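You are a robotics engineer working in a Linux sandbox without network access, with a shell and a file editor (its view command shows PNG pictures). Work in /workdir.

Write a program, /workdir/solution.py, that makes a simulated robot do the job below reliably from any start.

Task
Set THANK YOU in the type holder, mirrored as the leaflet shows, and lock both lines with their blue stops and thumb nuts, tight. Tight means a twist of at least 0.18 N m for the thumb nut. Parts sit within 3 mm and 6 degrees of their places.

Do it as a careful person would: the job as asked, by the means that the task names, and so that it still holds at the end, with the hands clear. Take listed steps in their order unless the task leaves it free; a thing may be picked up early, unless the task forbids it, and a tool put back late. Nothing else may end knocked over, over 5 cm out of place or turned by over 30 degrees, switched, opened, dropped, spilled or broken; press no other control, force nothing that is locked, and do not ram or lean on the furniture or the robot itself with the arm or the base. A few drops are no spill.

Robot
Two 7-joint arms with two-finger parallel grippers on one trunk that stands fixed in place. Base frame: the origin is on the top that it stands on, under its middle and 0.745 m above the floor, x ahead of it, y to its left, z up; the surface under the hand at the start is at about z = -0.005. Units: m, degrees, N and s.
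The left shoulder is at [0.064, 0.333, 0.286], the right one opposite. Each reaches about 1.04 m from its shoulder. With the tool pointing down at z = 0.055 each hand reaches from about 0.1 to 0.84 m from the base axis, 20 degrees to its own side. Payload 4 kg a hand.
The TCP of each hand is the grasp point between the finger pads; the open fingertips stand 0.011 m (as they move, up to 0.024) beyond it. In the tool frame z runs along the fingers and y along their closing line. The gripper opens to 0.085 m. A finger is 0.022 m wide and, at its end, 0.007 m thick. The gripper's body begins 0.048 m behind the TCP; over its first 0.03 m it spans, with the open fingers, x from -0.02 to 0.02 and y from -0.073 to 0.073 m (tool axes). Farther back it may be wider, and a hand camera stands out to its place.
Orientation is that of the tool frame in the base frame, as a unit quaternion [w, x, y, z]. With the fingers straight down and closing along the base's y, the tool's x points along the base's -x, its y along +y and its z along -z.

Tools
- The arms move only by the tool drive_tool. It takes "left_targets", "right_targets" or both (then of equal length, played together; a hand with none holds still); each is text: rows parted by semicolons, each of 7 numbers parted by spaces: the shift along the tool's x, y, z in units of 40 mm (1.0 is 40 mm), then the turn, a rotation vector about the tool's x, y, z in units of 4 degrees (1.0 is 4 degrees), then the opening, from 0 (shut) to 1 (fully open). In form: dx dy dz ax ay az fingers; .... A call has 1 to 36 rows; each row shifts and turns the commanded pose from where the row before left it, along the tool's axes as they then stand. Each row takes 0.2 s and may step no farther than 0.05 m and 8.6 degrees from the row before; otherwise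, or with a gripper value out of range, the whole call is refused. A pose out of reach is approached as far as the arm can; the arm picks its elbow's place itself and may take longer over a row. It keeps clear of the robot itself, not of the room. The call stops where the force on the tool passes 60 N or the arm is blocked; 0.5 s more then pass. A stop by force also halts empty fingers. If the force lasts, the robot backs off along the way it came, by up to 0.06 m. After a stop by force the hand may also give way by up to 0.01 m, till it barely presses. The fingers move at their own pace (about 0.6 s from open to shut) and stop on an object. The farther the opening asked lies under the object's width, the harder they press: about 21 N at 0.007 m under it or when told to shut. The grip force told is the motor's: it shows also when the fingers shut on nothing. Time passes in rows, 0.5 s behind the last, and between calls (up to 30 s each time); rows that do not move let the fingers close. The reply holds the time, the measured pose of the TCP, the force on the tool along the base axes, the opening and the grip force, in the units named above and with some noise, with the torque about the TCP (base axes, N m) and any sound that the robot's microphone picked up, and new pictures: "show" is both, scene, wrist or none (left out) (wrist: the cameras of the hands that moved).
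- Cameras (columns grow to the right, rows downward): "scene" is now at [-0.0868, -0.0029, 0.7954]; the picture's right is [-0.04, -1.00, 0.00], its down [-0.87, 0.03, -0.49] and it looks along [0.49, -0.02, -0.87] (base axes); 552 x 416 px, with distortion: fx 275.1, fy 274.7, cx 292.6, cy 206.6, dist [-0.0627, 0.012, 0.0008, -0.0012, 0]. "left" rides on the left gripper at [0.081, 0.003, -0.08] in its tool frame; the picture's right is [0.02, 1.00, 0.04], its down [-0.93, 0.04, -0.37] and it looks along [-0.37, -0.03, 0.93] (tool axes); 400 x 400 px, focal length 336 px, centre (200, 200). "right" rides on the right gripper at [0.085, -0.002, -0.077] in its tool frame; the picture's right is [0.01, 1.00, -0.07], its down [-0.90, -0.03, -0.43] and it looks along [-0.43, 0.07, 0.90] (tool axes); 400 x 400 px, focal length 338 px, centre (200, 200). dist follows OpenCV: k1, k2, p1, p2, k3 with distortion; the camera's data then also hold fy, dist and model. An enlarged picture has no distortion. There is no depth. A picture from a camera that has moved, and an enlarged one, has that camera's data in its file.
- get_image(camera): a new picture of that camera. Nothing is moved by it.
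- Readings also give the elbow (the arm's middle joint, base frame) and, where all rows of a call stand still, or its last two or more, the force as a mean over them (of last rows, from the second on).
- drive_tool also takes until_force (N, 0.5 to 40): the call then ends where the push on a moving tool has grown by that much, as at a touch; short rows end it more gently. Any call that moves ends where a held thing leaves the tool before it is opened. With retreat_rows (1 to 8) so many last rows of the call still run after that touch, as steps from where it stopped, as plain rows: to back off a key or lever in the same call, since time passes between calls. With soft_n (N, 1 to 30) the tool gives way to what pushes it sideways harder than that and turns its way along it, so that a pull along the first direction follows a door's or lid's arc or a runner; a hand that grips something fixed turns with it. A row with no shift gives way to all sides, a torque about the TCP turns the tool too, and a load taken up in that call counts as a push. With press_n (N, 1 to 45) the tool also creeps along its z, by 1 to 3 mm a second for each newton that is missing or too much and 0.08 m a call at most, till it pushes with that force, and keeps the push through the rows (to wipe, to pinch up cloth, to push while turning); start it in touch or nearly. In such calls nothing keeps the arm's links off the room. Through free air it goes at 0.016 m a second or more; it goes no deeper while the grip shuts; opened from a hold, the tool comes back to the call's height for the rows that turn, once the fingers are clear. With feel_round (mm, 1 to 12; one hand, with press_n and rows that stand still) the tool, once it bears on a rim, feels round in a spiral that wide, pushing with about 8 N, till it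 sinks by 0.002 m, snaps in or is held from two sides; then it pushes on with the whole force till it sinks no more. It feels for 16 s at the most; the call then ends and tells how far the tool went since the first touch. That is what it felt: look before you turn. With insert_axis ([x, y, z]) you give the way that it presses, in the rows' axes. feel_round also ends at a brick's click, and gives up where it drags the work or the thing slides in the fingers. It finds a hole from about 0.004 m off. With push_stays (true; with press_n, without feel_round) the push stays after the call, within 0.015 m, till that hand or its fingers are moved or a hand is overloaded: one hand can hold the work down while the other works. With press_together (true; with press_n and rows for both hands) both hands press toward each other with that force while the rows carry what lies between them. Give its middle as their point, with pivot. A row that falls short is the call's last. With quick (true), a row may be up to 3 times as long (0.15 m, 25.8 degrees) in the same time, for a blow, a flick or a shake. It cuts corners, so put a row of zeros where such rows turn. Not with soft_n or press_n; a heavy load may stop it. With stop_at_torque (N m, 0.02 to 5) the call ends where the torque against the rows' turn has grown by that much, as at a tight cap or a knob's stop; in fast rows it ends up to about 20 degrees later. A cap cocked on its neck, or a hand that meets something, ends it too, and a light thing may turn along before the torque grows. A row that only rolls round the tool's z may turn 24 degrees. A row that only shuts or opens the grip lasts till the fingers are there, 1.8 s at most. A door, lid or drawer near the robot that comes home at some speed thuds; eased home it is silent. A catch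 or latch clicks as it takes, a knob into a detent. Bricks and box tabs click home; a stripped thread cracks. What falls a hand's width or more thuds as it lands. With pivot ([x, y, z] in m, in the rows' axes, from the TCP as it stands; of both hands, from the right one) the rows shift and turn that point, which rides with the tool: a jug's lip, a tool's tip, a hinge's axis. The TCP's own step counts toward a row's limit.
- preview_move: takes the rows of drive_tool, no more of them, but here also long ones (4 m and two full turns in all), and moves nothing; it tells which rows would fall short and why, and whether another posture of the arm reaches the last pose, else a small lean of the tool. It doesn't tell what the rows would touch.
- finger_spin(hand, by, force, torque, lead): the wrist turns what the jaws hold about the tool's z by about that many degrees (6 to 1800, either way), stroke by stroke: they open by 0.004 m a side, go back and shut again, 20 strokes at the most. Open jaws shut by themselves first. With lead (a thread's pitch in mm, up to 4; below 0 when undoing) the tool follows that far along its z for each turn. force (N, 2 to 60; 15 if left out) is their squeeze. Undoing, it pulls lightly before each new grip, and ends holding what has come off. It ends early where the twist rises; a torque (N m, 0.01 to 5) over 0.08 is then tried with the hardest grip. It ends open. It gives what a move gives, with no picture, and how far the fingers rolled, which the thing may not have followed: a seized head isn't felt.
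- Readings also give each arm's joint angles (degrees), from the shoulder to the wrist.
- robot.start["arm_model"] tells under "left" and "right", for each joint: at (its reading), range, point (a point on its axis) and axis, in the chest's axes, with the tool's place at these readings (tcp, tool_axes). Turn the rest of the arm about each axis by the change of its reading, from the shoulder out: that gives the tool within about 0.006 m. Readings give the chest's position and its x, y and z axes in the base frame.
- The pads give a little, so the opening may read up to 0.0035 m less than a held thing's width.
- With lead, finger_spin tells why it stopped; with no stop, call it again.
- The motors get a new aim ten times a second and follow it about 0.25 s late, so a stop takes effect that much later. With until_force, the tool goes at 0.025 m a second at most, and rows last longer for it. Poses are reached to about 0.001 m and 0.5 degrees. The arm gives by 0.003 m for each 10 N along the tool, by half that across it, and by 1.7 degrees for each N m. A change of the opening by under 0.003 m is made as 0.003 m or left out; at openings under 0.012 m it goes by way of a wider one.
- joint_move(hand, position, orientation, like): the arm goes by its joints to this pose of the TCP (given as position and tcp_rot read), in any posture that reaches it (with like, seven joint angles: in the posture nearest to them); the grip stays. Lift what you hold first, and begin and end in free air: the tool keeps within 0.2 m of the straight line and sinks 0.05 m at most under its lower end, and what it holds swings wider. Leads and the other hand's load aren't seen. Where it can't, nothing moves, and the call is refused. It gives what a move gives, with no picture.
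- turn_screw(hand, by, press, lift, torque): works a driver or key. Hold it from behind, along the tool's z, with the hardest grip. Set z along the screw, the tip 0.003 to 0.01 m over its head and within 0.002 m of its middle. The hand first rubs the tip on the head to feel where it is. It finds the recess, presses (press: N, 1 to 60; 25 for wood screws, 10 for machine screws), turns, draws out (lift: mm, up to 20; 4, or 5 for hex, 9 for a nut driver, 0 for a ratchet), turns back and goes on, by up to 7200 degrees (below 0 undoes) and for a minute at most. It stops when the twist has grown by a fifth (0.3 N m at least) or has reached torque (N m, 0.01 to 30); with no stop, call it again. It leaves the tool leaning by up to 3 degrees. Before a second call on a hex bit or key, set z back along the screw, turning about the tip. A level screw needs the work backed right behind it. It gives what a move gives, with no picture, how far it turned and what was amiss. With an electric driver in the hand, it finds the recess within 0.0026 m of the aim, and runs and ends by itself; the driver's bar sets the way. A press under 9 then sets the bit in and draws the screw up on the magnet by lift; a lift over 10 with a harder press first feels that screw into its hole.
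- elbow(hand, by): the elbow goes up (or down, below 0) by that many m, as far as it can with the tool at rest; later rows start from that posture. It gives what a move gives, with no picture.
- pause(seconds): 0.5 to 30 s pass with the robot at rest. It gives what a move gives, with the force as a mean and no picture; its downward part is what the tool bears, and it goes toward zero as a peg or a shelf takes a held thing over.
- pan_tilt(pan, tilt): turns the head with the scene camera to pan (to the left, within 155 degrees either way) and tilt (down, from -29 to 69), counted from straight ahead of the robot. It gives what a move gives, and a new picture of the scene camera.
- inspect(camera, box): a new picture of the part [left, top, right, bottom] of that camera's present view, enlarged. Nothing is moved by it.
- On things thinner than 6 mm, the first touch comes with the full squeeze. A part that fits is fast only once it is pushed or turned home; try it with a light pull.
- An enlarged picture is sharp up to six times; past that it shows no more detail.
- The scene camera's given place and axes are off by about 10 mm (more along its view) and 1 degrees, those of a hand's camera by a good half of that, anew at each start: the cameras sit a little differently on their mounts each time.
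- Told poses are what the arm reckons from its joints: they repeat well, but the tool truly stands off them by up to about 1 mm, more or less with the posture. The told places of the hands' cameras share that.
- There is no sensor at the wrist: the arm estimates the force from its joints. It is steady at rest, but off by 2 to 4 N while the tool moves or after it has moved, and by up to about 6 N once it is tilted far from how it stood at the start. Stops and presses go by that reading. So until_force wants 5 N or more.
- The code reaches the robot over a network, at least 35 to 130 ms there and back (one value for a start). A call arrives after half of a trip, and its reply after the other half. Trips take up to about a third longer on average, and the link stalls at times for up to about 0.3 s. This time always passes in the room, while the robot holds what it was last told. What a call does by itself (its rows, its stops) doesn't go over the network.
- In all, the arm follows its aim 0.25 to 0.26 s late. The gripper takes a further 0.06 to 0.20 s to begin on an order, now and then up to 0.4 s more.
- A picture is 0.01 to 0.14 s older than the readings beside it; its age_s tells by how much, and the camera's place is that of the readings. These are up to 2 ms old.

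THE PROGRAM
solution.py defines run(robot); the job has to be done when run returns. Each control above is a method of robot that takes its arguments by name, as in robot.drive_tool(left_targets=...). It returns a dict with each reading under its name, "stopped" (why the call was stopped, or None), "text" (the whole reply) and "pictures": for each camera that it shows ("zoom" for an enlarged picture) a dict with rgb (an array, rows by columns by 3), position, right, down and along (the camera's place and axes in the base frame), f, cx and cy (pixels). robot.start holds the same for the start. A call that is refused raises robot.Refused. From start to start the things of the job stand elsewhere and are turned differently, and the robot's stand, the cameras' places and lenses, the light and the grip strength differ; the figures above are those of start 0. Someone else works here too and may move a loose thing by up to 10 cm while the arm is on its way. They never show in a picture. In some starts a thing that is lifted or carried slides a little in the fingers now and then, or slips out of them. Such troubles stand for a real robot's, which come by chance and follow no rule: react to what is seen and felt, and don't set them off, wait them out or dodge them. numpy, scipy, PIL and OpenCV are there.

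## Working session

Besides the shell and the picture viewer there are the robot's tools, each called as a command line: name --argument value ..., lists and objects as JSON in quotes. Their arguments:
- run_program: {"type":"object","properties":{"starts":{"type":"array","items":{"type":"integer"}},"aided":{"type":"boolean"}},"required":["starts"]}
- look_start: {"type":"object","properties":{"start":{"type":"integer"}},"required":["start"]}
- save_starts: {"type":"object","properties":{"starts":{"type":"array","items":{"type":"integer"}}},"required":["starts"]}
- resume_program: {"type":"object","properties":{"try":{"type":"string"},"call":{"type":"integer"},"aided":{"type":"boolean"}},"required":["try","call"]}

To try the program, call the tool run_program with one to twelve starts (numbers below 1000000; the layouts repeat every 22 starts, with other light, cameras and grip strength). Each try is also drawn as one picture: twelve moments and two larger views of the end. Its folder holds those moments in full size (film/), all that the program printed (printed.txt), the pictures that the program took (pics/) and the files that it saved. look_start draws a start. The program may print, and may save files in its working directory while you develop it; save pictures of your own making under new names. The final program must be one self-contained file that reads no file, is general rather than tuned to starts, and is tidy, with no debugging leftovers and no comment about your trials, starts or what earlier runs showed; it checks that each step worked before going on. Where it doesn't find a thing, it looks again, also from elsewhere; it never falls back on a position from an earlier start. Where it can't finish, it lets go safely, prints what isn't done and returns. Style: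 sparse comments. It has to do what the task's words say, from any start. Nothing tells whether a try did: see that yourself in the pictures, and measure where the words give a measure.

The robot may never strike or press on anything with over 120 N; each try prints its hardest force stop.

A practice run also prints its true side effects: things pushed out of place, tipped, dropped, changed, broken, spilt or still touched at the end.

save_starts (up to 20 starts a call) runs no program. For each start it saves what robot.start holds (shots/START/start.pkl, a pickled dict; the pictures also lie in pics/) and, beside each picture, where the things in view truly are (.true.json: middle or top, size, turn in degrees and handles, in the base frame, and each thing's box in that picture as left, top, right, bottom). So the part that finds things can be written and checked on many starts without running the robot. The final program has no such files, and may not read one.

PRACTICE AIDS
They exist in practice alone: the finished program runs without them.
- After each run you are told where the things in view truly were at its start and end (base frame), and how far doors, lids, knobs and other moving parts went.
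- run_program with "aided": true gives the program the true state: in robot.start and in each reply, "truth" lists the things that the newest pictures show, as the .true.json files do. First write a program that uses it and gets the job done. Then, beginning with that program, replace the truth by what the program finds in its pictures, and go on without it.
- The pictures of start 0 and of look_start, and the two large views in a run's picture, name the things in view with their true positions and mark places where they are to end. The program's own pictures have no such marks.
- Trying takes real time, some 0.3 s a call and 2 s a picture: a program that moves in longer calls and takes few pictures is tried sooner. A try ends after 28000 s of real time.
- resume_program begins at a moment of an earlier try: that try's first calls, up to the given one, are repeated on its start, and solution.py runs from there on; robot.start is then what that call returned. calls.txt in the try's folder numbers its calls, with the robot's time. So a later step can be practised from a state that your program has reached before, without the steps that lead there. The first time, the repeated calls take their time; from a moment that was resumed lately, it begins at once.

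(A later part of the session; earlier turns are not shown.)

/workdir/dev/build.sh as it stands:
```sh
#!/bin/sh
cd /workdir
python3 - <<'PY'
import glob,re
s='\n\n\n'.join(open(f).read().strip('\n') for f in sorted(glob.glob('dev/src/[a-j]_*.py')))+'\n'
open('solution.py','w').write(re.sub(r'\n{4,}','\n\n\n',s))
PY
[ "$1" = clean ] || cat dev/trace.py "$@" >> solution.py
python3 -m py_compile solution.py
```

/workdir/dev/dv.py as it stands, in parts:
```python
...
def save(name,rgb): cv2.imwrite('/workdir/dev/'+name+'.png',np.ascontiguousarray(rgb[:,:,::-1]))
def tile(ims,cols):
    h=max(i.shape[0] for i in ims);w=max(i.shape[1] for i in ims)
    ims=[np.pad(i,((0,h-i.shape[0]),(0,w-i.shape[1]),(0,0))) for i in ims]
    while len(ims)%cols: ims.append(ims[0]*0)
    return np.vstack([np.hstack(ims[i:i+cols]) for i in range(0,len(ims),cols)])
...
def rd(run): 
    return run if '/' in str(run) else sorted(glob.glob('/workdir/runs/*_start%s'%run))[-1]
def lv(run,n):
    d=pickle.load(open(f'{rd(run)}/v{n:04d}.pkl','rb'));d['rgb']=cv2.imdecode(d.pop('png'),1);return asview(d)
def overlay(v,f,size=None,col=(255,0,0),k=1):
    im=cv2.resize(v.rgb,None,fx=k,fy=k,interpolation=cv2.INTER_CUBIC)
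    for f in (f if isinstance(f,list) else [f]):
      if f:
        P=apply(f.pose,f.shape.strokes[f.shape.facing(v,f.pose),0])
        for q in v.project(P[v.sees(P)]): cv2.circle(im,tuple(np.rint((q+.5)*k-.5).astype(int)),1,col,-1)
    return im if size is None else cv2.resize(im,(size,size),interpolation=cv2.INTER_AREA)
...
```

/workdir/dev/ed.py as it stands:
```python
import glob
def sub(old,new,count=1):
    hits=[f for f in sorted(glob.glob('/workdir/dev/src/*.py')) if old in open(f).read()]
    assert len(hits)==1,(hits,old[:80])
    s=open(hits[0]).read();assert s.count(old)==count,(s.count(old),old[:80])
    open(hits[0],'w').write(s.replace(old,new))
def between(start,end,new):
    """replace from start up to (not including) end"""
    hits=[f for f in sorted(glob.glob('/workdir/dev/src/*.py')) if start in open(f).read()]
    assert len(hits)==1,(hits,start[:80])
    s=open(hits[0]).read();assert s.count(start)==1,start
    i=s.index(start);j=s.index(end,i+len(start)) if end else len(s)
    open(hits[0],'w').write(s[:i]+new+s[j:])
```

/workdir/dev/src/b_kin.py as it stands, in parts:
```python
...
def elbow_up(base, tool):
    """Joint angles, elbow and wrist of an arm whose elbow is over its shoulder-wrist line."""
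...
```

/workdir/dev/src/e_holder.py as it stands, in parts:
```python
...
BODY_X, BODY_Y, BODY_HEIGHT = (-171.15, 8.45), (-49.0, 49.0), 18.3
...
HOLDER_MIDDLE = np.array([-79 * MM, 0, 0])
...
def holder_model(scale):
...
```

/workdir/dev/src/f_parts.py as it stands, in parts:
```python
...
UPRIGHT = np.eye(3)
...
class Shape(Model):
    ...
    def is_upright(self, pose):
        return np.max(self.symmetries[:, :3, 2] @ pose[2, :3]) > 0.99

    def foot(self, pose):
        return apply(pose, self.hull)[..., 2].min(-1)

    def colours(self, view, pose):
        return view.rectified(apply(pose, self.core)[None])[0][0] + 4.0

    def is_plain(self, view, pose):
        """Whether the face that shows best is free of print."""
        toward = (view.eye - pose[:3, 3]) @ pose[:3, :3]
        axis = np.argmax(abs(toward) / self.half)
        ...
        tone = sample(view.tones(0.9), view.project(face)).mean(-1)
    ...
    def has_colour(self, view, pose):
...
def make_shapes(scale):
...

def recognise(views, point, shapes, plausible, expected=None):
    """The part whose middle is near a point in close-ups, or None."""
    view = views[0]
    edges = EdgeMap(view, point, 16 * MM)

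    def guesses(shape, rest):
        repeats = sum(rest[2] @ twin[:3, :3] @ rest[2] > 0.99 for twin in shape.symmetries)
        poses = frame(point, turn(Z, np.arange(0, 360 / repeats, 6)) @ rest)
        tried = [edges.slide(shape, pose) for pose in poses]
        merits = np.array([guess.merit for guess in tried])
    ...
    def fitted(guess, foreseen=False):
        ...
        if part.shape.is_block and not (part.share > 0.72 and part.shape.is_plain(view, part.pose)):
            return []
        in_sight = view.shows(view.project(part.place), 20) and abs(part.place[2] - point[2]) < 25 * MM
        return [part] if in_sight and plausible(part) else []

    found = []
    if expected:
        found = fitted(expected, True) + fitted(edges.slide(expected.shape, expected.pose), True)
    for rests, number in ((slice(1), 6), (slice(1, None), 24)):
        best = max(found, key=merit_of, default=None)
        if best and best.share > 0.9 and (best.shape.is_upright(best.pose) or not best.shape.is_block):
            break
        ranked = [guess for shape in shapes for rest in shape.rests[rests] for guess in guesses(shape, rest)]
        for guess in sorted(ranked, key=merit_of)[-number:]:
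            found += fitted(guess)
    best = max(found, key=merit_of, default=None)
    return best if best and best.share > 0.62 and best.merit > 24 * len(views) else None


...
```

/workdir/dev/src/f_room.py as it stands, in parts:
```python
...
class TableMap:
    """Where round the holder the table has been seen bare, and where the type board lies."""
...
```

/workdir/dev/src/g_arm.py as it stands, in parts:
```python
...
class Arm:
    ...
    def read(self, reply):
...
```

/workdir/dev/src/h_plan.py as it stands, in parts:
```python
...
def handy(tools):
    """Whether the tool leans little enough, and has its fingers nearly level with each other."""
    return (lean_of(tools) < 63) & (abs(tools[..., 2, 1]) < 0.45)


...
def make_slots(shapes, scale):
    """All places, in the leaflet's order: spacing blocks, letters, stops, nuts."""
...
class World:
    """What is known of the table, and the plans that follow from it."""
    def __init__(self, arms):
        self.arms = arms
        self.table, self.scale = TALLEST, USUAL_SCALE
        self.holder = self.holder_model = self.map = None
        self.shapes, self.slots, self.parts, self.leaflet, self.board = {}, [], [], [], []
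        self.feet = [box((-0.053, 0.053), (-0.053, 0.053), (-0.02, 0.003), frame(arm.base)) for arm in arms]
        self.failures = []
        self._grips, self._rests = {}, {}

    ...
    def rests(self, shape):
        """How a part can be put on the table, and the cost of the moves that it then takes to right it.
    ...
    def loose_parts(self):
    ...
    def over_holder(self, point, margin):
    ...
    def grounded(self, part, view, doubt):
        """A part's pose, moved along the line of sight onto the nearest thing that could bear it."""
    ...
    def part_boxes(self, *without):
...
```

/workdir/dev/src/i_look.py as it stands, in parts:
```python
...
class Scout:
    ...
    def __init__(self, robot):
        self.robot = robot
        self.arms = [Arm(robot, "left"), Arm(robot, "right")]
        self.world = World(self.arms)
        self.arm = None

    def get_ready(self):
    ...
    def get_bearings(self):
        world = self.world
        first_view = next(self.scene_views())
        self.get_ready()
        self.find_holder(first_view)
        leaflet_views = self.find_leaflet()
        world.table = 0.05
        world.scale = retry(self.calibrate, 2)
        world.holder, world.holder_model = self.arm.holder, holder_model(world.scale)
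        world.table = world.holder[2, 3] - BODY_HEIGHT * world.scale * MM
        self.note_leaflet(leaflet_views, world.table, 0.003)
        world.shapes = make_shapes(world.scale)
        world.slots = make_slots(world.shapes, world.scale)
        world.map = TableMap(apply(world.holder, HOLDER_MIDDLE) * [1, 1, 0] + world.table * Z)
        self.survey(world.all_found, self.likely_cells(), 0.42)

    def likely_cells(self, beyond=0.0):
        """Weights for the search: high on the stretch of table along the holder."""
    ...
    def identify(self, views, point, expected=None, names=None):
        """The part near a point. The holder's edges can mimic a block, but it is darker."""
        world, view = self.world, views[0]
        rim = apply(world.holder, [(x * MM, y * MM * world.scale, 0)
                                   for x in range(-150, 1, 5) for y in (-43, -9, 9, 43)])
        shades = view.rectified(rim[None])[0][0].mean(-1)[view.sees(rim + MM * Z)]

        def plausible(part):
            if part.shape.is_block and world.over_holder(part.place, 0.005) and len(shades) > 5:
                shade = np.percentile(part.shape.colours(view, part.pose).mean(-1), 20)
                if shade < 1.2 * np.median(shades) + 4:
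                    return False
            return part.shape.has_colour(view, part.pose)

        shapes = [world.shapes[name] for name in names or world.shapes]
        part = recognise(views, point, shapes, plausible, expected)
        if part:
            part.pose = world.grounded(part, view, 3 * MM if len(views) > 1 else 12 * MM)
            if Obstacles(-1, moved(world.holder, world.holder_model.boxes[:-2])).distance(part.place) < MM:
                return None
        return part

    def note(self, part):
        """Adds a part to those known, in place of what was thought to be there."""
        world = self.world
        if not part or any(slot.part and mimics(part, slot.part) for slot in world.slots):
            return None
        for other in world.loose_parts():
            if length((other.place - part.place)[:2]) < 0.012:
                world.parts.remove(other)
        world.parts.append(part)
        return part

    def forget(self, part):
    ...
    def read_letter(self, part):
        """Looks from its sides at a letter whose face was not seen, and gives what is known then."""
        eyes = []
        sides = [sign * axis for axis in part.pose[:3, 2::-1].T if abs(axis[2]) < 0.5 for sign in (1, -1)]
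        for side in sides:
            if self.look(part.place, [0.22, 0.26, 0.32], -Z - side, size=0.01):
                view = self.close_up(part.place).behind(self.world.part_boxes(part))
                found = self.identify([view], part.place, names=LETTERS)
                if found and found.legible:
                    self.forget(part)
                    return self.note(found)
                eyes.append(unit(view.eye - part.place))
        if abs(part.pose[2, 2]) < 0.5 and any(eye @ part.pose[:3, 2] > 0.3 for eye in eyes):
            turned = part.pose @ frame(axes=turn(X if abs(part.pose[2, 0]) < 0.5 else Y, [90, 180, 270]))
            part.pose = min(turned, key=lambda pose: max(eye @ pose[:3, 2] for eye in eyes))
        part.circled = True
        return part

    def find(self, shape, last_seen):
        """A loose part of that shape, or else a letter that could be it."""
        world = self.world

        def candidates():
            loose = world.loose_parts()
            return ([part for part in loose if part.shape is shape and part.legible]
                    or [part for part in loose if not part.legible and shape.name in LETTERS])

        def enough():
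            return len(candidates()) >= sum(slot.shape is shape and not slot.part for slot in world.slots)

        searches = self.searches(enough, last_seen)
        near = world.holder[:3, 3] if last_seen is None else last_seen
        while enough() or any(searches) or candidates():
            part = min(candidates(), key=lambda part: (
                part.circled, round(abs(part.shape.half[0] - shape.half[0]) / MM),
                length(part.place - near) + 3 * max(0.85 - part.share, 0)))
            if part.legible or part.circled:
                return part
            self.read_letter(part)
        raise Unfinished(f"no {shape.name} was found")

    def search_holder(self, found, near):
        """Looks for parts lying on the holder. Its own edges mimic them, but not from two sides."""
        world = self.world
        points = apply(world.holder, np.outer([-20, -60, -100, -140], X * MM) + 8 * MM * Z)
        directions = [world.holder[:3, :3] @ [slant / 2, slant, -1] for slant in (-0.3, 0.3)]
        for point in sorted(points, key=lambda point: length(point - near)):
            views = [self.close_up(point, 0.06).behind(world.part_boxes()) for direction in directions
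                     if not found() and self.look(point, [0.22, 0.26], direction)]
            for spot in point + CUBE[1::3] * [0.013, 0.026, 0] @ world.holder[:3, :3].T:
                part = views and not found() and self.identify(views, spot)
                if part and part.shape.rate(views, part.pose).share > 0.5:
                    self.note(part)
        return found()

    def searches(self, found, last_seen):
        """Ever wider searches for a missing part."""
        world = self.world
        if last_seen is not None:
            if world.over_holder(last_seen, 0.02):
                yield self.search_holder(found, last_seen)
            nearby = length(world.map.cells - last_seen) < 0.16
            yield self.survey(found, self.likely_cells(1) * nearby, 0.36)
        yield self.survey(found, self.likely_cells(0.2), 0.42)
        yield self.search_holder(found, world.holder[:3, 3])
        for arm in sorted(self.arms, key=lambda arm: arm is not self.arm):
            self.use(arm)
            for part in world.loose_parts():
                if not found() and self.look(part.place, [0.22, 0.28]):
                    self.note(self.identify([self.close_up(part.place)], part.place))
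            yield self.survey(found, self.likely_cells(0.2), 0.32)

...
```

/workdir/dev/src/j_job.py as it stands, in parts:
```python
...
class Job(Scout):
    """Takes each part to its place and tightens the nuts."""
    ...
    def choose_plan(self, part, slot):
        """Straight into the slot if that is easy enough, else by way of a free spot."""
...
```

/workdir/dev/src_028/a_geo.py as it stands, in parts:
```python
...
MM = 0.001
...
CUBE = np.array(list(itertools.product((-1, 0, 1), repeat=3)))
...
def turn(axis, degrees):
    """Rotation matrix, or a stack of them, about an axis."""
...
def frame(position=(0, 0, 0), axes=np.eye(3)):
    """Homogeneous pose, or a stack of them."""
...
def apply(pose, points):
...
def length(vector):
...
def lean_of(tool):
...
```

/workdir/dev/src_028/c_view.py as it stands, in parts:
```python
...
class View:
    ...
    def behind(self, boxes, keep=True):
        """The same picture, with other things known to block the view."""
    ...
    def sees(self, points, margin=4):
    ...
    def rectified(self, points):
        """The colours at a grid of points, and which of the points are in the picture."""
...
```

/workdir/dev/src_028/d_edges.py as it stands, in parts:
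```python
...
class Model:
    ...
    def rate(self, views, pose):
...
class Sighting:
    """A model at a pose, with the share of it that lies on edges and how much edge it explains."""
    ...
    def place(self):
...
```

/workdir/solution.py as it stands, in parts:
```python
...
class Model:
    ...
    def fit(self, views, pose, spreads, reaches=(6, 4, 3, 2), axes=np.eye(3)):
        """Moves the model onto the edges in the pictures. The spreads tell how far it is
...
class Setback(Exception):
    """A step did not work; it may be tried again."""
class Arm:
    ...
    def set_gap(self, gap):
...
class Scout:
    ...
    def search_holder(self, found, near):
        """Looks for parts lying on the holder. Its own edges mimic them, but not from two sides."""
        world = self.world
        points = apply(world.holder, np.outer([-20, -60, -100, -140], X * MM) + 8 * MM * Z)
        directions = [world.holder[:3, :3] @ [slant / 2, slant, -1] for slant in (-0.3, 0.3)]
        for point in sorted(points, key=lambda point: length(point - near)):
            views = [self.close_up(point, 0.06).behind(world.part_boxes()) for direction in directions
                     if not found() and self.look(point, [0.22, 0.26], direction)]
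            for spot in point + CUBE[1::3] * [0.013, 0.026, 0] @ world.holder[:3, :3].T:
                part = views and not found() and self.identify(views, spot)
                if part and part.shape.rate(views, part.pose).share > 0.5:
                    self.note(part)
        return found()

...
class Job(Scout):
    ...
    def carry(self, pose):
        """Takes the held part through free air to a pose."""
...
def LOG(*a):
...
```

View /workdir/dev/a.png

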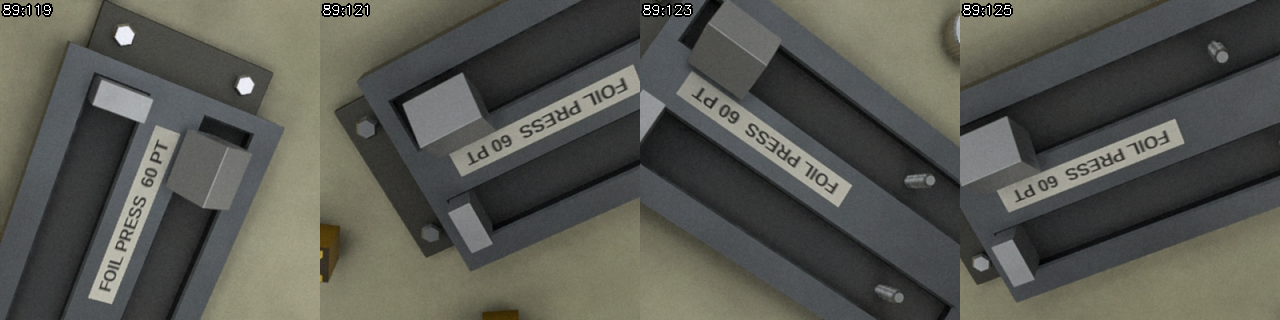

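```bash
cd /workdir && cp -r dev/src dev/src_029 && cat > dev/e.py <<'EOF'
from ed import *
sub('''    def foot(self, pose):''','''    def leanings(self):
        """How it can stand on an edge, propped on something."""
        turns = [tilt @ rest for rest in self.rests
                 for axis in (X, Y) for tilt in turn(axis, [-45, -30, -15, 15, 30, 45])]
        return {max(map(tuple, np.round(axes[2] @ self.symmetries[:, :3, :3], 2))): axes for axes in turns}.values()

    def foot(self, pose):''')
sub('''def recognise(views, point, shapes, plausible, expected=None):
    """The part whose middle is near a point in close-ups, or None."""''','''def recognise(views, point, shapes, plausible, expected=None, lost=None):
    """The part whose middle is near a point in close-ups, or None. A lost one may lie at any slant."""''')
between('''    for rests, number in ((slice(1), 6)''','''    best = max(found, key=merit_of, default=None)
    return best if best''','''    upright = [(shape, UPRIGHT) for shape in shapes]
    lying = [(shape, rest) for shape in shapes for rest in shape.rests[1:]]
    leaning = [(lost, rest) for rest in lost.leanings()] if lost else []
    for ways, number, least in ((upright, 6, 0), (lying, 24, 0), (leaning, 20, 0.76)):
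        best = max(found, key=merit_of, default=None)
        if best and best.share > 0.9 and (best.shape.is_upright(best.pose) or not best.shape.is_block):
            break
        ranked = sorted((guess for way in ways for guess in guesses(*way)), key=merit_of)
        found += [part for guess in ranked[-number:] for part in fitted(guess) if part.share >= least]
''')
sub('recognise(views, point, shapes, plausible, expected)','recognise(views, point, shapes, plausible, expected, self.lost)')
sub('''        self.world = World(self.arms)
        self.arm = None
''','''        self.world = World(self.arms)
        self.arm = self.lost = None
''')
sub('''        searches = self.searches(enough, last_seen)
''','''        self.lost = None if enough() else shape
        searches = self.searches(enough, last_seen)
''')
sub('''and has its fingers nearly level with each other."""
    return (lean_of(tools) < 63) & (abs(tools[..., 2, 1]) < 0.45)''','''and has its fingers more beside than over each other."""
    return (lean_of(tools) < 63) & (abs(tools[..., 2, 1]) < 0.7)''')
sub('''        self.failures = []
''','''        self.failures, self.refuted = [], []
''')
sub('''        for other in world.loose_parts():
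            if length((other.place - part.place)[:2]) < 0.012:''','''        if part.share < 0.62 + 0.08 * sum(length(part.place - place) < 0.015 for place in world.refuted):
            return None
        for other in world.loose_parts():
            if length((other.place - part.place)[:2]) < 0.012:''')
sub('''        """Adds a part to those known, in place of what was thought to be there."""''','''        """Adds a part to those known, in place of what was thought to be there. It has to show
        the more clearly, the more often a closer look has found nothing at that place."""''')
sub('''            self.forget(part)
            self.note(found)
            raise Setback''','''            world.refuted += [part.place] * (not found)
            self.forget(part)
            self.note(found)
            raise Setback''')
EOF
python3 dev/e.py && dev/build.sh && cat > dev/t34.py <<'EOF'
exec(open('/workdir/dev/dv.py').read())
import time,re
start=pickle.load(open('shots/1/start.pkl','rb'));R=type('R',(),dict(start=start));J=Job(R);w=J.world
w.scale=.9212;H=frame([.3144,-.4477,.0122],turn(Z,-47.8));w.holder=H;w.table=H[2,3]-BODY_HEIGHT*w.scale*MM
w.holder_model=holder_model(w.scale);w.shapes=make_shapes(w.scale);w.slots=make_slots(w.shapes,w.scale)
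s=w.slots[0];s.part=Sighting(s.shape,H@s.pose);w.parts.append(s.part)
mid=apply(H,HOLDER_MIDDLE);w.map=TableMap(mid*[1,1,0]+w.table*Z);w.map.bare=length(w.map.cells-[.56,-.46,0])<.1
J.arm=J.arms[1];J.arm.holder=H
for a in J.arms: a.pose=a.park;a.elbow=elbow_up(a.base,a.pose)[1]
def f(p): return p and f"{p.shape.name[:5]} {np.round(p.place*1e3,1)} up{np.round(p.pose[2,:3],2)} s{p.share:.2f} m{p.merit:.0f}"
J.lost=w.slots[1].shape;print({n:len(s.leanings()) for n,s in w.shapes.items()})
views=[lv('89',n).behind(w.part_boxes()) for n in (119,121)];pt=apply(H,[-.02,0,.008]);t=time.time();best=None
for spot in pt+CUBE[1::3]*[.013,.026,0]@H[:3,:3].T:
    p=J.identify(views,spot);print(f(p),p and round(p.shape.rate(views,p.pose).share,2))
    if p and p.shape is J.lost: best=p
print(time.time()-t)
save('a',tile([overlay(v,best) for v in views],2));w.parts.append(best)
pl=J.choose_plan(best,w.slots[1]);print(pl.cost,pl.slot,pl.width,lean_of(best.pose@pl.grip),(best.pose@pl.grip)[2,1],pl.goal[2])
w.parts.remove(best)
L=open(rd('89')+'/log.txt').read().splitlines()
C=[(int(m[1]),np.array(m[2].split(),float)) for l in L if (m:=re.search(r'identify\(\[view(\d+)\], \[([^\]]*)\].*= None',l))]
print(len(C))
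for name in ('long spacing block','short spacing block','nut','T'):
    J.lost=w.shapes[name]
    print(name,[(n,f(p)) for n,q in C[::4] if (p:=J.identify([lv('89',n)],q,names=[name]))],flush=True)
EOF
OMP_NUM_THREADS=1 timeout 570 python3 dev/t34.py | cut -c1-700
```

```text
{'T': 60, 'H': 30, 'A': 60, 'N': 30, 'K': 60, 'Y': 60, 'O': 30, 'U': 60, 'short spacing block': 15, 'long spacing block': 15, 'stop': 55, 'nut': 11}
None None
None None
None None
None None
None None
short [ 327.7 -429.6   14.5] up[0. 0. 1.] s0.91 m77 0.5
None None
None None
short [ 327.7 -429.6   14.5] up[0. 0. 1.] s0.91 m77 0.5
8.932378768920898Traceback (most recent call last):
  File "/workdir/dev/t34.py", line 18, in <module>
    pl=J.choose_plan(best,w.slots[1]);print(pl.cost,pl.slot,pl.width,lean_of(best.pose@pl.grip),(best.pose@pl.grip)[2,1],pl.goal[2])
  File "/workdir/dev/src/j_job.py", line 80, in choose_plan
    straight, ideal = self.world.plan_setting(part, slot, self.arm)
                      ~~~~~~~~~~~~~~~~~~~~~~~^^^^^^^^^^^^^^^^^^^^^^
  File "/workdir/dev/src/h_plan.py", line 270, in plan_setting
    if part.legible and np.isfinite(place).any():
       ^^^^^^^^^^^^
AttributeError: 'NoneType' object has no attribute 'legible'
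```

View /workdir/dev/a.png

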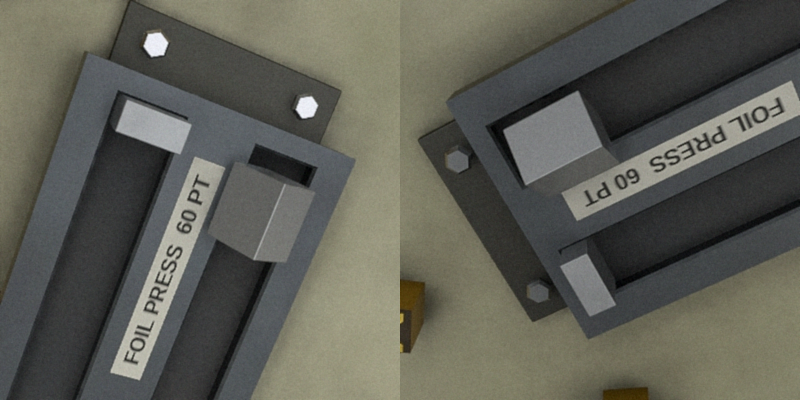

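```bash
cd /workdir && cat > dev/t35.py <<'EOF'
exec(open('/workdir/dev/t34.py').read().split("for spot in")[0])
sh=J.lost;spot=apply(H,[-.02,-.026,.008])
for vs in (views,views[::-1]):
    p=recognise(vs,spot,[sh],lambda p:True,None,sh);v=vs[0];print(f(p))
    if p:
        rim=apply(H,[(x*MM,y*MM*w.scale,0) for x in range(-150,1,5) for y in (-43,-9,9,43)]);c=v.rectified(rim[None])[0][0][v.sees(rim+MM*Z)]
        print(np.median(c,0),np.percentile(sh.colours(v,p.pose).mean(-1),[20,50,80]),np.median(sh.colours(v,p.pose),0),sh.has_colour(v,p.pose),sh.is_plain(v,p.pose),sh.rate(vs,p.pose).share)
EOF
OMP_NUM_THREADS=1 python3 dev/t35.py | tail -4
```

```text
long  [ 288.2 -448.    18. ] up[-0.    0.83 -0.56] s0.98 m118
[86. 91. 94.] [ 98.0667 100.6667 115.8667] [102. 102.  99.] True True 0.6655061103640129
long  [ 288.2 -448.    18. ] up[-0.    0.83 -0.56] s0.94 m118
[70. 72. 74.] [102.1333 131.3333 133.7333] [130. 131. 133.] True True 0.6671042111232726
```

```bash
cd /workdir && cat > dev/e.py <<'EOF'
from ed import *
between('''        world, view = self.world, views[0]
        rim = ''','''        shapes = [world.shapes[name]''','''        world = self.world
        rim = apply(world.holder, [(x * MM, y * MM * world.scale, 0)
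                                   for x in range(-150, 1, 5) for y in (-43, -9, 9, 43)])
        rims = [view.rectified(rim[None])[0][0].mean(-1)[view.sees(rim + MM * Z)] for view in views]

        def as_dark(part, view, shades):
            shade = np.percentile(part.shape.colours(view, part.pose).mean(-1), 20)
            return len(shades) > 5 and shade < 1.2 * np.median(shades) + 4

        def plausible(part):
            if part.shape.is_block and world.over_holder(part.place, 0.005):
                if all(as_dark(part, *pair) for pair in zip(views, rims)):
                    return False
            return part.shape.has_colour(views[0], part.pose)

''')
sub('world.grounded(part, view, 3 * MM','world.grounded(part, views[0], 3 * MM')
sub('def search_holder(self, found, near):','def search_holder(self, found, near, slant):')
sub('''[world.holder[:3, :3] @ [slant / 2, slant, -1] for slant in (-0.3, 0.3)]''','''[world.holder[:3, :3] @ (side * slant - Z) for side in (-1, 1)]''')
sub('self.search_holder(found, last_seen)','self.search_holder(found, last_seen, 0.15 * X + 0.3 * Y)')
sub('self.search_holder(found, world.holder[:3, 3])','self.search_holder(found, world.holder[:3, 3], 0.3 * X - 0.25 * Y)')
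sub('''        return {max(map(tuple, np.round(axes[2] @ self.symmetries[:, :3, :3], 2))): axes for axes in turns}.values()
''','''        ups = [max(map(tuple, np.round(axes[2] @ self.symmetries[:, :3, :3], 2))) for axes in turns]
        return dict(zip(ups, turns)).values()
''')
EOF
python3 dev/e.py && dev/build.sh && OMP_NUM_THREADS=1 timeout 570 python3 dev/t34.py | grep -v '^None' | tail -n +2 | cut -c1-600
```

```text
long  [ 288.5 -447.9   18.9] up[-0.    0.83 -0.56] s0.98 m118 0.43
long  [ 288.5 -447.9   18.9] up[-0.    0.83 -0.56] s0.98 m118 0.44
long  [ 288.5 -447.9   18.9] up[0.   0.83 0.56] s0.98 m118 0.43
short [ 327.7 -429.6   14.5] up[0. 0. 1.] s0.91 m77 0.5
long  [ 288.5 -447.9   18.9] up[-0.    0.83 -0.56] s0.98 m118 0.44
long  [ 288.5 -447.9   18.9] up[-0.    0.83 -0.56] s0.98 m118 0.43
short [ 327.7 -429.6   14.5] up[0. 0. 1.] s0.91 m77 0.5
11.754457950592041
36.417668183861345 None 0.023951199999999995 25.648018156078525 -0.002357963909017091 [-0.      0.     -1.      0.0041]
296
long spacing block []
short spacing block [(239, 'short [ 725.6 -197.2    5.9] up[-0.45  0.07  0.89] s0.78 m34')]
nut [(163, 'nut [ 335.7 -233.6    6.7] up[-0.63  0.01  0.78] s0.78 m31'), (551, 'nut [ 687.  -776.5    7. ] up[-1.   -0.    0.09] s0.77 m24')]
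T []
```

```bash
cd /workdir && cat > dev/e.py <<'EOF'
from ed import *
sub('''                if part and part.shape.rate(views, part.pose).share > 0.5:''','''                if part and part.shape.fit(views[-1:], part.pose, [0.7] * 6, (5, 3, 2)).share > 0.6:''')
EOF
python3 dev/e.py && cat > dev/fumble.py <<'EOF'


_set_in, _rng, _n = Job.set_in, None, [0]


def _fumbling(self):
    global _rng
    _rng = _rng or np.random.default_rng(int(abs(self.world.holder[0, 3]) * 1e7))
    if _n[0] < 4 and _rng.random() < 0.28:
        _n[0] += 1
        off = np.array([_rng.uniform(-0.025, 0.015), _rng.uniform(-0.025, 0.025), 0.045])
        self.carry(self.arm.holder @ frame(off) @ self.plan.goal @ frame(axes=turn(Z, _rng.uniform(-12, 12))))
        LOG("FUMBLE !!", self.held.shape.name, np.round(self.arm.pose[:3, 3] * 1e3))
        self.arm.set_gap(0.04)
        raise Setback("fumbled")
    return _set_in(self)


Job.set_in = _fumbling


def _no_tighten(self, slot):
    slot.tight = True
    return True


Job.tighten = _no_tighten
EOF
dev/build.sh dev/fumble.py && tail -c 200 solution.py && N=8 dev/sum.sh 88 90 91 92 93 94 97 103 106 107 108 | grep -v -- '-> table' | cut -c1-100
```

```text
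f.arm.set_gap(0.04)
        raise Setback("fumbled")
    return _set_in(self)


Job.set_in = _fumbling


def _no_tighten(self, slot):
    slot.tight = True
    return True


Job.tighten = _no_tighten
== 88 calibrate = 0.9936 [ 697   1524s] cpu 357.0
[ 141] < approach !! the long is not as it was
[ 351] < approach !! the stop is not as it was
[ 384] < pick !! the held thing left the tool
[ 691] SLOT the short 1 view691 False [ 0.19 -0.21] dz-0.0 a0.1 s0.43
== 90 calibrate = 0.9959 [ 757   1626s] cpu 263.0
== 91 calibrate = 0.9199 [ 671   1406s] cpu 218.1
[ 160] < read_letter = <H [ 541.9 -598.1 14.1] yaw152.0 tilt0 s0.95 m106> 
[ 219] < read_letter = <K [ 641.8 -433.5 6.1] yaw97.5 tilt0 s1.00 m103> 
== 92 calibrate = 0.9918 [ 663   1419s] cpu 219.8
[ 135] < read_letter = <H [ 379.5 -541.5 2.5] yaw-142.9 tilt90 s0.86 m82> 
== 93 calibrate = 0.9613 [ 820   1765s] cpu 344.7
[ 426] < search_holder = True 
[ 434] < pick !! the held thing left the tool
[ 440] < search_holder = True 
[ 448] < pick !! the held thing left the tool
[ 454] < search_holder = True 
== 94 calibrate = 0.9497 [1025   2278s] cpu 435.1
[ 8] look([0.134 0.264 0.012], [0.48, 0.52], 0.04) = False 
[ 119] travel !! there is no clear way
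[ 122] travel !! the held thing left the tool
[ 122] < put_down !! the held thing left the tool
[ 137] travel !! the held thing left the tool
[ 137] < put_down !! the held thing left the tool
== 97 calibrate = 0.988 [ 841   1737s] cpu 363.3
[ 292] < approach !! the N is not as it was
[ 462] < recover = False 
== 103 calibrate = 0.9115 [ 911   1934s] cpu 285.0
[ 132] travel !! the held thing left the tool
[ 189] < approach !! the T is not as it was
[ 276] < pick !! the held thing left the tool
== 106 calibrate = 0.9104 [ 760   1562s] cpu 215.3
[ 159] travel !! the held thing left the tool
== 107 calibrate = 0.9032 [ 762   1600s] cpu 224.2
[ 239] < approach !! the O is not as it was
== 108 calibrate = 0.9183 [ 776   1549s] cpu 355.9
```

run_program --starts '[89,2,3,8,12,20]'

```text
start 89: the program ran to its end; ended at 1414 s after 627 calls; force stops 0; side effects: none; picture: runs/030_start89/film.png
truly, at the start (base frame, m): letter t type middle [0.157, -0.553, 0.005], turned 6.0 degrees; letter h type middle [0.524, -0.72, 0.005], turned -179.0 degrees; letter a type middle [0.342, -0.686, 0.014], turned -130.0 degrees; letter n type middle [0.377, -0.644, 0.014], turned 49.0 degrees; letter k type middle [0.252, -0.594, 0.014], turned 113.0 degrees; letter y type middle [0.366, -0.491, 0.005], turned 7.0 degrees; letter o type middle [0.39, -0.399, 0.005], turned 110.0 degrees; letter u type middle [0.441, -0.527, 0.005], turned 17.0 degrees; short spacing block middle [0.119, -0.196, 0.003], turned -101.0 degrees; end stop middle [0.331, -0.276, 0.003], turned 73.0 degrees; thumb nut middle [0.232, -0.249, 0.0], turned 47.0 degrees; type board middle [0.306, -0.639, -0.001], turned -18.0 degrees; leaflet middle [0.395, -0.14, 0.126],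 turned -49.0 degrees
truly, at the end (base frame, m): letter t type middle [0.321, -0.42, 0.017], turned -48.0 degrees; letter h type middle [0.311, -0.41, 0.017], turned 132.0 degrees; letter a type middle [0.3, -0.397, 0.017], turned -48.0 degrees; letter n type middle [0.288, -0.385, 0.017], turned 132.0 degrees; letter k type middle [0.278, -0.373, 0.017], turned -48.0 degrees; letter y type middle [0.276, -0.439, 0.017], turned -48.0 degrees; letter o type middle [0.265, -0.426, 0.017], turned 132.0 degrees; letter u type middle [0.254, -0.414, 0.017], turned -48.0 degrees; short spacing block middle [0.329, -0.429, 0.015], turned 132.0 degrees; end stop middle [0.234, -0.391, 0.015], turned -48.0 degrees; long spacing block middle [0.29, -0.454, 0.015], turned -48.0 degrees; end stop middle [0.257, -0.349, 0.015], turned -48.0 degrees; thumb nut middle [0.226, -0.383, 0.025], turned 136.0 degrees; thumb nut middle [0.25, -0.342, 0.025], turned 85.0 degrees; leaflet middle [0.395, -0.14, 0.126], turned -49.0 degrees
THANK YOU is set and both lines are locked.

start 2: the program ran to its end; ended at 1578 s after 638 calls; force stops 0; side effects: none; picture: runs/030_start2/film.png
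truly, at the start (base frame, m): letter t type middle [0.478, -0.625, 0.012], turned -6.0 degrees; letter h type middle [0.44, -0.433, 0.001], turned 158.0 degrees; letter a type middle [0.233, -0.521, 0.004], turned 144.0 degrees; letter n type middle [0.529, -0.434, 0.004], turned -30.0 degrees; letter k type middle [0.331, -0.477, 0.004], turned 170.0 degrees; letter y type middle [0.572, -0.415, 0.004], turned 47.0 degrees; letter o type middle [0.452, -0.356, 0.004], turned -142.0 degrees; letter u type middle [0.559, -0.702, 0.004], turned -109.0 degrees; short spacing block middle [0.348, -0.267, 0.002], turned 26.0 degrees; end stop middle [0.254, -0.42, 0.002], turned -159.0 degrees; long spacing block middle [0.469, -0.304, 0.002], turned 43.0 degrees; end stop middle [0.01, -0.162, 0.002], turned 171.0 degrees; thumb nut middle [0.281, -0.228, -0.001], turned 77.0 degrees; type board middle [0.496, -0.575, -0.003], turned -52.0 degrees; leaflet middle [0.563, -0.188, 0.123], turned -48.0 degrees
truly, at the end (base frame, m): letter t type middle [0.399, -0.382, 0.016], turned -45.0 degrees; letter h type middle [0.387, -0.37, 0.016], turned 135.0 degrees; letter a type middle [0.371, 0.082, 0.002], turned 140.0 degrees; letter n type middle [0.529, -0.434, 0.004], turned -30.0 degrees; letter k type middle [0.331, -0.479, 0.004], turned 165.0 degrees; letter y type middle [0.572, -0.415, 0.004], turned 47.0 degrees; letter o type middle [0.452, -0.356, 0.004], turned -142.0 degrees; short spacing block middle [0.408, -0.39, 0.014], turned -45.0 degrees; end stop middle [0.254, -0.42, 0.002], turned -159.0 degrees; long spacing block middle [0.368, -0.42, 0.014], turned 136.0 degrees; end stop middle [0.01, -0.162, 0.002], turned 171.0 degrees; thumb nut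 middle [0.281, -0.228, -0.001], turned 77.0 degrees
Stopped because the A of line 1 could not be set. Not done: the A of line 1 is not set; the N of line 1 is not set; the K of line 1 is not set; the Y of line 2 is not set; the O of line 2 is not set; the U of line 2 is not set; the stop of line 1 is not set; the stop of line 2 is not set; the nut of line 1 is not set; the nut of line 2 is not set.

start 3: the program ran to its end; ended at 1441 s after 451 calls; force stops 0; side effects: none; picture: runs/030_start3/film.png
truly, at the start (base frame, m): letter t type middle [0.283, -0.558, 0.007], turned -127.0 degrees; letter h type middle [0.542, -0.598, 0.015], turned -28.0 degrees; letter a type middle [0.341, -0.506, 0.007], turned -82.0 degrees; letter n type middle [0.3, -0.481, 0.007], turned 180.0 degrees; letter k type middle [0.642, -0.434, 0.007], turned 97.0 degrees; letter y type middle [0.549, -0.39, 0.007], turned 66.0 degrees; letter o type middle [0.593, -0.493, 0.007], turned -46.0 degrees; letter u type middle [0.492, -0.49, 0.007], turned -114.0 degrees; short spacing block middle [0.236, -0.371, 0.005], turned -120.0 degrees; end stop middle [0.25, -0.513, 0.005], turned -79.0 degrees; long spacing block middle [0.276, -0.401, 0.005], turned -105.0 degrees; end stop middle [0.397, -0.269, 0.005], turned -29.0 degrees; thumb nut middle [0.402, -0.531, 0.002], turned -38.0 degrees; thumb nut middle [0.272, -0.228, 0.002], turned -14.0 degrees; leaflet middle [0.567, -0.191, 0.127], turned -36.0 degrees; type board middle [0.549, -0.637, 0.0], turned -27.0 degrees
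truly, at the end (base frame, m): letter n type middle [0.422, -0.388, 0.018], turned 142.0 degrees; letter k type middle [0.355, -0.383, 0.02], turned -129.0 degrees; letter y type middle [0.549, -0.39, 0.007], turned 66.0 degrees; letter o type middle [0.593, -0.493, 0.007], turned -46.0 degrees; letter u type middle [0.492, -0.49, 0.007], turned -114.0 degrees; long spacing block middle [0.435, -0.455, 0.016], turned -39.0 degrees; end stop middle [0.397, -0.269, 0.005], turned -29.0 degrees; thumb nut middle [0.402, -0.531, 0.002], turned -38.0 degrees; thumb nut middle [0.272, -0.228, 0.002], turned -14.0 degrees; leaflet middle [0.567, -0.191, 0.127], turned -36.0 degrees
Stopped because the K of line 1 could not be set. Not done: the K of line 1 is not set; the Y of line 2 is not set; the O of line 2 is not set; the U of line 2 is not set; the stop of line 1 is not set; the stop of line 2 is not set; the nut of line 1 is not set; the nut of line 2 is not set.

start 8: the program ran to its end; ended at 2009 s after 821 calls; force stops 0; side effects: none; picture: runs/030_start8/film.png
truly, at the start (base frame, m): letter t type middle [0.71, 0.248, 0.003], turned -17.0 degrees; letter h type middle [0.796, 0.244, 0.003], turned 103.0 degrees; letter a type middle [0.738, 0.285, 0.003], turned 43.0 degrees; letter n type middle [0.434, 0.06, 0.003], turned 108.0 degrees; letter k type middle [0.543, 0.424, 0.011], turned 41.0 degrees; letter y type middle [0.75, 0.499, 0.003], turned 62.0 degrees; letter o type middle [0.569, 0.166, 0.003], turned 174.0 degrees; letter u type middle [0.604, 0.395, 0.011], turned 15.0 degrees; end stop middle [0.424, -0.069, 0.0], turned 144.0 degrees; long spacing block middle [0.292, 0.155, 0.0], turned 120.0 degrees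; end stop middle [0.507, 0.009, 0.0], turned -167.0 degrees; thumb nut middle [0.32, 0.231, -0.003], turned -122.0 degrees; thumb nut middle [0.509, 0.129, -0.003], turned 83.0 degrees; leaflet middle [0.328, 0.442, 0.115], turned 53.0 degrees; type board middle [0.63, 0.388, -0.005], turned 4.0 degrees
truly, at the end (base frame, m): letter t type middle [0.47, 0.277, 0.015], turned 42.0 degrees; letter h type middle [0.458, 0.266, 0.015], turned -138.0 degrees; letter a type middle [0.444, 0.255, 0.015], turned 42.0 degrees; letter n type middle [0.431, 0.243, 0.015], turned -138.0 degrees; letter k type middle [0.418, 0.231, 0.015], turned 42.0 degrees; letter y type middle [0.489, 0.229, 0.015], turned 42.0 degrees; letter o type middle [0.476, 0.216, 0.015], turned -138.0 degrees; letter u type middle [0.462, 0.204, 0.015], turned 42.0 degrees; short spacing block middle [0.48, 0.286, 0.013], turned 42.0 degrees; end stop middle [0.437, 0.181, 0.013], turned 41.0 degrees; long spacing block middle [0.506, 0.243, 0.013], turned 42.0 degrees; end stop middle [0.393, 0.209, 0.013], turned 42.0 degrees; thumb nut middle [0.384, 0.201, 0.023], turned -65.0 degrees; thumb nut middle [0.429, 0.174, 0.023], turned -112.0 degrees
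THANK YOU is set and both lines are locked.

start 12: the program ran to its end; ended at 990 s after 445 calls; force stops 0; side effects: none; picture: runs/030_start12/film.png
truly, at the start (base frame, m): letter t type middle [0.508, -0.422, 0.008], turned 98.0 degrees; letter h type middle [0.358, -0.66, 0.008], turned 99.0 degrees; letter a type middle [0.586, -0.4, 0.008], turned -67.0 degrees; letter n type middle [0.178, -0.347, 0.008], turned -69.0 degrees; letter k type middle [0.639, -0.638, 0.008], turned -124.0 degrees; letter y type middle [0.244, -0.528, 0.008], turned 10.0 degrees; letter o type middle [0.527, -0.464, 0.008], turned 2.0 degrees; letter u type middle [0.676, -0.668, 0.008], turned 128.0 degrees; short spacing block middle [0.289, -0.196, 0.006], turned 85.0 degrees; end stop middle [0.418, -0.304, 0.006], turned -63.0 degrees; long spacing block middle [0.282, -0.438, 0.006], turned 51.0 degrees; end stop middle [0.179, -0.235, 0.006], turned 103.0 degrees; thumb nut middle [0.264, -0.271, 0.002], turned -136.0 degrees; thumb nut middle [0.332, -0.492, 0.002], turned 151.0 degrees; leaflet middle [0.489, -0.131, 0.125], turned -46.0 degrees
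truly, at the end (base frame, m): letter h type middle [0.395, -0.401, 0.019], turned 131.0 degrees; letter a type middle [0.384, -0.389, 0.019], turned -49.0 degrees; letter n type middle [0.372, -0.376, 0.019], turned 131.0 degrees; letter k type middle [0.362, -0.364, 0.019], turned -49.0 degrees; letter y type middle [0.359, -0.431, 0.019], turned -49.0 degrees; letter o type middle [0.348, -0.418, 0.019], turned -49.0 degrees; letter u type middle [0.337, -0.405, 0.019], turned -48.0 degrees; end stop middle [0.341, -0.341, 0.017], turned -48.0 degrees; long spacing block middle [0.373, -0.446, 0.017], turned -49.0 degrees; end stop middle [0.316, -0.382, 0.017], turned -48.0 degrees; thumb nut middle [0.309, -0.374, 0.026], turned -116.0 degrees; thumb nut middle [0.334, -0.333, 0.026], turned -157.0 degrees; leaflet middle [0.489, -0.131, 0.125], turned -46.0 degrees
THANK YOU is set and both lines are locked.

start 20: the program ran to its end; ended at 1346 s after 586 calls; force stops 0; side effects: none; picture: runs/030_start20/film.png
truly, at the start (base frame, m): letter t type middle [0.543, 0.28, 0.009], turned -142.0 degrees; letter h type middle [0.474, 0.577, 0.009], turned 45.0 degrees; letter a type middle [0.68, 0.323, 0.009], turned 90.0 degrees; letter n type middle [0.722, 0.442, 0.009], turned 33.0 degrees; letter k type middle [0.693, 0.6, 0.009], turned -18.0 degrees; letter y type middle [0.421, 0.211, 0.009], turned 120.0 degrees; letter o type middle [0.708, 0.64, 0.009], turned 168.0 degrees; letter u type middle [0.811, 0.48, 0.009], turned -22.0 degrees; short spacing block middle [0.384, 0.433, 0.007], turned -122.0 degrees; end stop middle [0.466, 0.162, 0.007], turned 10.0 degrees; long spacing block middle [0.599, 0.26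, 0.007], turned -137.0 degrees; end stop middle [0.436, 0.085, 0.007], turned -70.0 degrees; thumb nut middle [0.225, 0.259, 0.004], turned 14.0 degrees; thumb nut middle [0.394, 0.177, 0.004], turned -169.0 degrees; leaflet middle [0.241, 0.566, 0.14], turned 43.0 degrees; type board middle [0.611, 0.489, 0.002], turned 47.0 degrees
truly, at the end (base frame, m): letter t type middle [0.438, 0.395, 0.02], turned 47.0 degrees; letter h type middle [0.428, 0.384, 0.02], turned 47.0 degrees; letter a type middle [0.417, 0.372, 0.02], turned 47.0 degrees; letter n type middle [0.406, 0.36, 0.02], turned 47.0 degrees; letter k type middle [0.396, 0.348, 0.02], turned 47.0 degrees; letter y type middle [0.46, 0.353, 0.02], turned 47.0 degrees; letter o type middle [0.449, 0.34, 0.02], turned -133.0 degrees; letter u type middle [0.438, 0.328, 0.02], turned 47.0 degrees; short spacing block middle [0.447, 0.403, 0.018], turned 47.0 degrees; end stop middle [0.374, 0.326, 0.018], turned 47.0 degrees; long spacing block middle [0.474, 0.367, 0.018], turned -133.0 degrees; end stop middle [0.416, 0.305, 0.018], turned 47.0 degrees; thumb nut middle [0.41, 0.298, 0.028], turned 93.0 degrees; thumb nut middle [0.367, 0.318, 0.028], turned -23.0 degrees
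THANK YOU is set and both lines are locked.
```

```bash
cd /workdir && dev/build.sh clean && W=125 N=34 dev/sum.sh 2; W=125 N=22 dev/sum.sh 3
```

```text
== 2 calibrate = 1.002 [ 638   1578s] cpu 670.3
[ 98] FUMBLE !! long [ 361. -432. 86.]
[ 119] < search_holder = False 
[ 132] < approach !! the long is not as it was
[ 137] choose_plan(the long 2) = <plan right c51 lean30 -> table [0.169 0.024 0.003]> 
[ 142] choose_plan(the long 2) = <plan right c28 lean0 -> table [0.169 0.024 0.003]> 
[ 146] choose_plan(the long 2) = <plan right c52 lean30 -> table [0.169 0.024 0.003]> 
[ 150] choose_plan(the long 2) = <plan right c28 lean0 -> table [0.169 0.024 0.003]> 
[ 154] choose_plan(the long 2) = <plan right c52 lean30 -> table [0.169 0.024 0.003]> 
[ 154] choose_plan(the long 2) = <plan right c52 lean30 -> table [0.169 0.024 0.003]> 
[ 158] choose_plan(the long 2) = <plan right c53 lean20 -> table [0.169 0.024 0.003]> 
[ 197] travel !! the held thing left the tool
[ 201] < read_letter = <H [ 442.3 -432.8 1.5] yaw-21.9 tilt90 s0.85 m79> 
[ 225] choose_plan(the H 1) = <plan right c67 lean50 -> table [ 0.239 -0.016 0.004]> 
[ 269] FUMBLE !! A [ 369. -345. 84.]
[ 276] < search_holder = True 
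[ 285] < read_letter = <A [ 373.7 -350.2 25.3] yaw137.2 tilt163 s0.96 m90 illegible> 
[ 285] choose_plan(the A 1) = <plan right c214 lean140 -> table [ 0.239 -0.016 0.003]> 
[ 290] choose_plan(the A 1) = <plan right c226 lean140 -> table [ 0.239 -0.016 0.003]> 
[ 294] choose_plan(the A 1) = <plan right c238 lean120 -> table [0.169 0.024 0.003]> 
[ 313] < read_letter = <A [169.1 23.3 2.6] yaw-19.9 tilt90 s0.88 m80> 
[ 313] choose_plan(the A 1) = <plan right c172 lean90 -> table [ 0.349 -0.626 0.003]> 
[ 328] choose_plan(the A 1) = <plan right c65 lean50 -> table [ 0.239 -0.016 0.004]> 
[ 356] < pick !! the held thing left the tool
[ 370] FUMBLE !! A [ 361. -378. 86.]
[ 377] < search_holder = True 
[ 386] FUMBLE !! A [ 381. -359. 91.]
[ 394] < search_holder = True 
[ 397] < read_letter = <A [ 366.7 -347.3 17.6] yaw-134.2 tilt91 s0.82 m86> 
[ 397] choose_plan(the A 1) = <plan right c203 lean100 -> table [0.319 0.044 0.003]> 
[ 402] choose_plan(the A 1) = None 
[ 402] choose_plan(the A 1) = None 
[ 468] < make_room = False 
[ 472] < search_holder = True 
[ 475] < read_letter = <A [ 366.5 -347.1 17.6] yaw-134.4 tilt91 s0.81 m85> 
== 3 calibrate = 0.9177 [ 451   1441s] cpu 662.6
[ 64] choose_plan(the short 1) = <plan right c49 lean20 -> table [ 0.497 -0.346 0.005]> 
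[ 201] < pick !! the K is not between the fingers
[ 209] < approach !! the K is not as it was
[ 223] FUMBLE !! K [ 377. -380. 86.]
[ 230] < search_holder = True 
[ 239] < read_letter = <Y [ 352.5 -383.2 18.7] yaw105.6 tilt165 s0.94 m109 illegible> 
[ 239] choose_plan(the K 1) = <plan right c223 lean120 -> table [ 0.607 -0.426 0.005]> 
[ 244] < approach !! the Y is not as it was
[ 253] < read_letter = <H [ 353.4 -383.7 18.1] yaw9.3 tilt164 s0.70 m96 illegible> 
[ 253] choose_plan(the K 1) = <plan right c223 lean120 -> table [ 0.337 -0.576 0.006]> 
[ 258] < approach !! the H is not as it was
[ 267] < read_letter = <K [ 353.6 -383.7 18.5] yaw-169.5 tilt161 s0.63 m101 illegible> 
[ 267] choose_plan(the K 1) = <plan right c228 lean120 -> table [ 0.337 -0.576 0.006]> 
[ 272] < approach !! the K is not as it was
[ 277] < search_holder = True 
[ 285] < read_letter = <Y [ 353.3 -382.7 19.1] yaw-168.6 tilt162 s0.90 m121 illegible> 
[ 285] choose_plan(the K 1) = <plan right c229 lean120 -> table [ 0.337 -0.576 0.006]> 
[ 290] < approach !! the Y is not as it was
[ 300] < read_letter = <K [ 353.6 -383.3 18.4] yaw9.7 tilt162 s0.79 m99 illegible> 
[ 300] choose_plan(the K 1) = <plan right c225 lean120 -> table [ 0.337 -0.576 0.006]> 
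[ 305] < approach !! the K is not as it was
[ 310] < search_holder = True 
```

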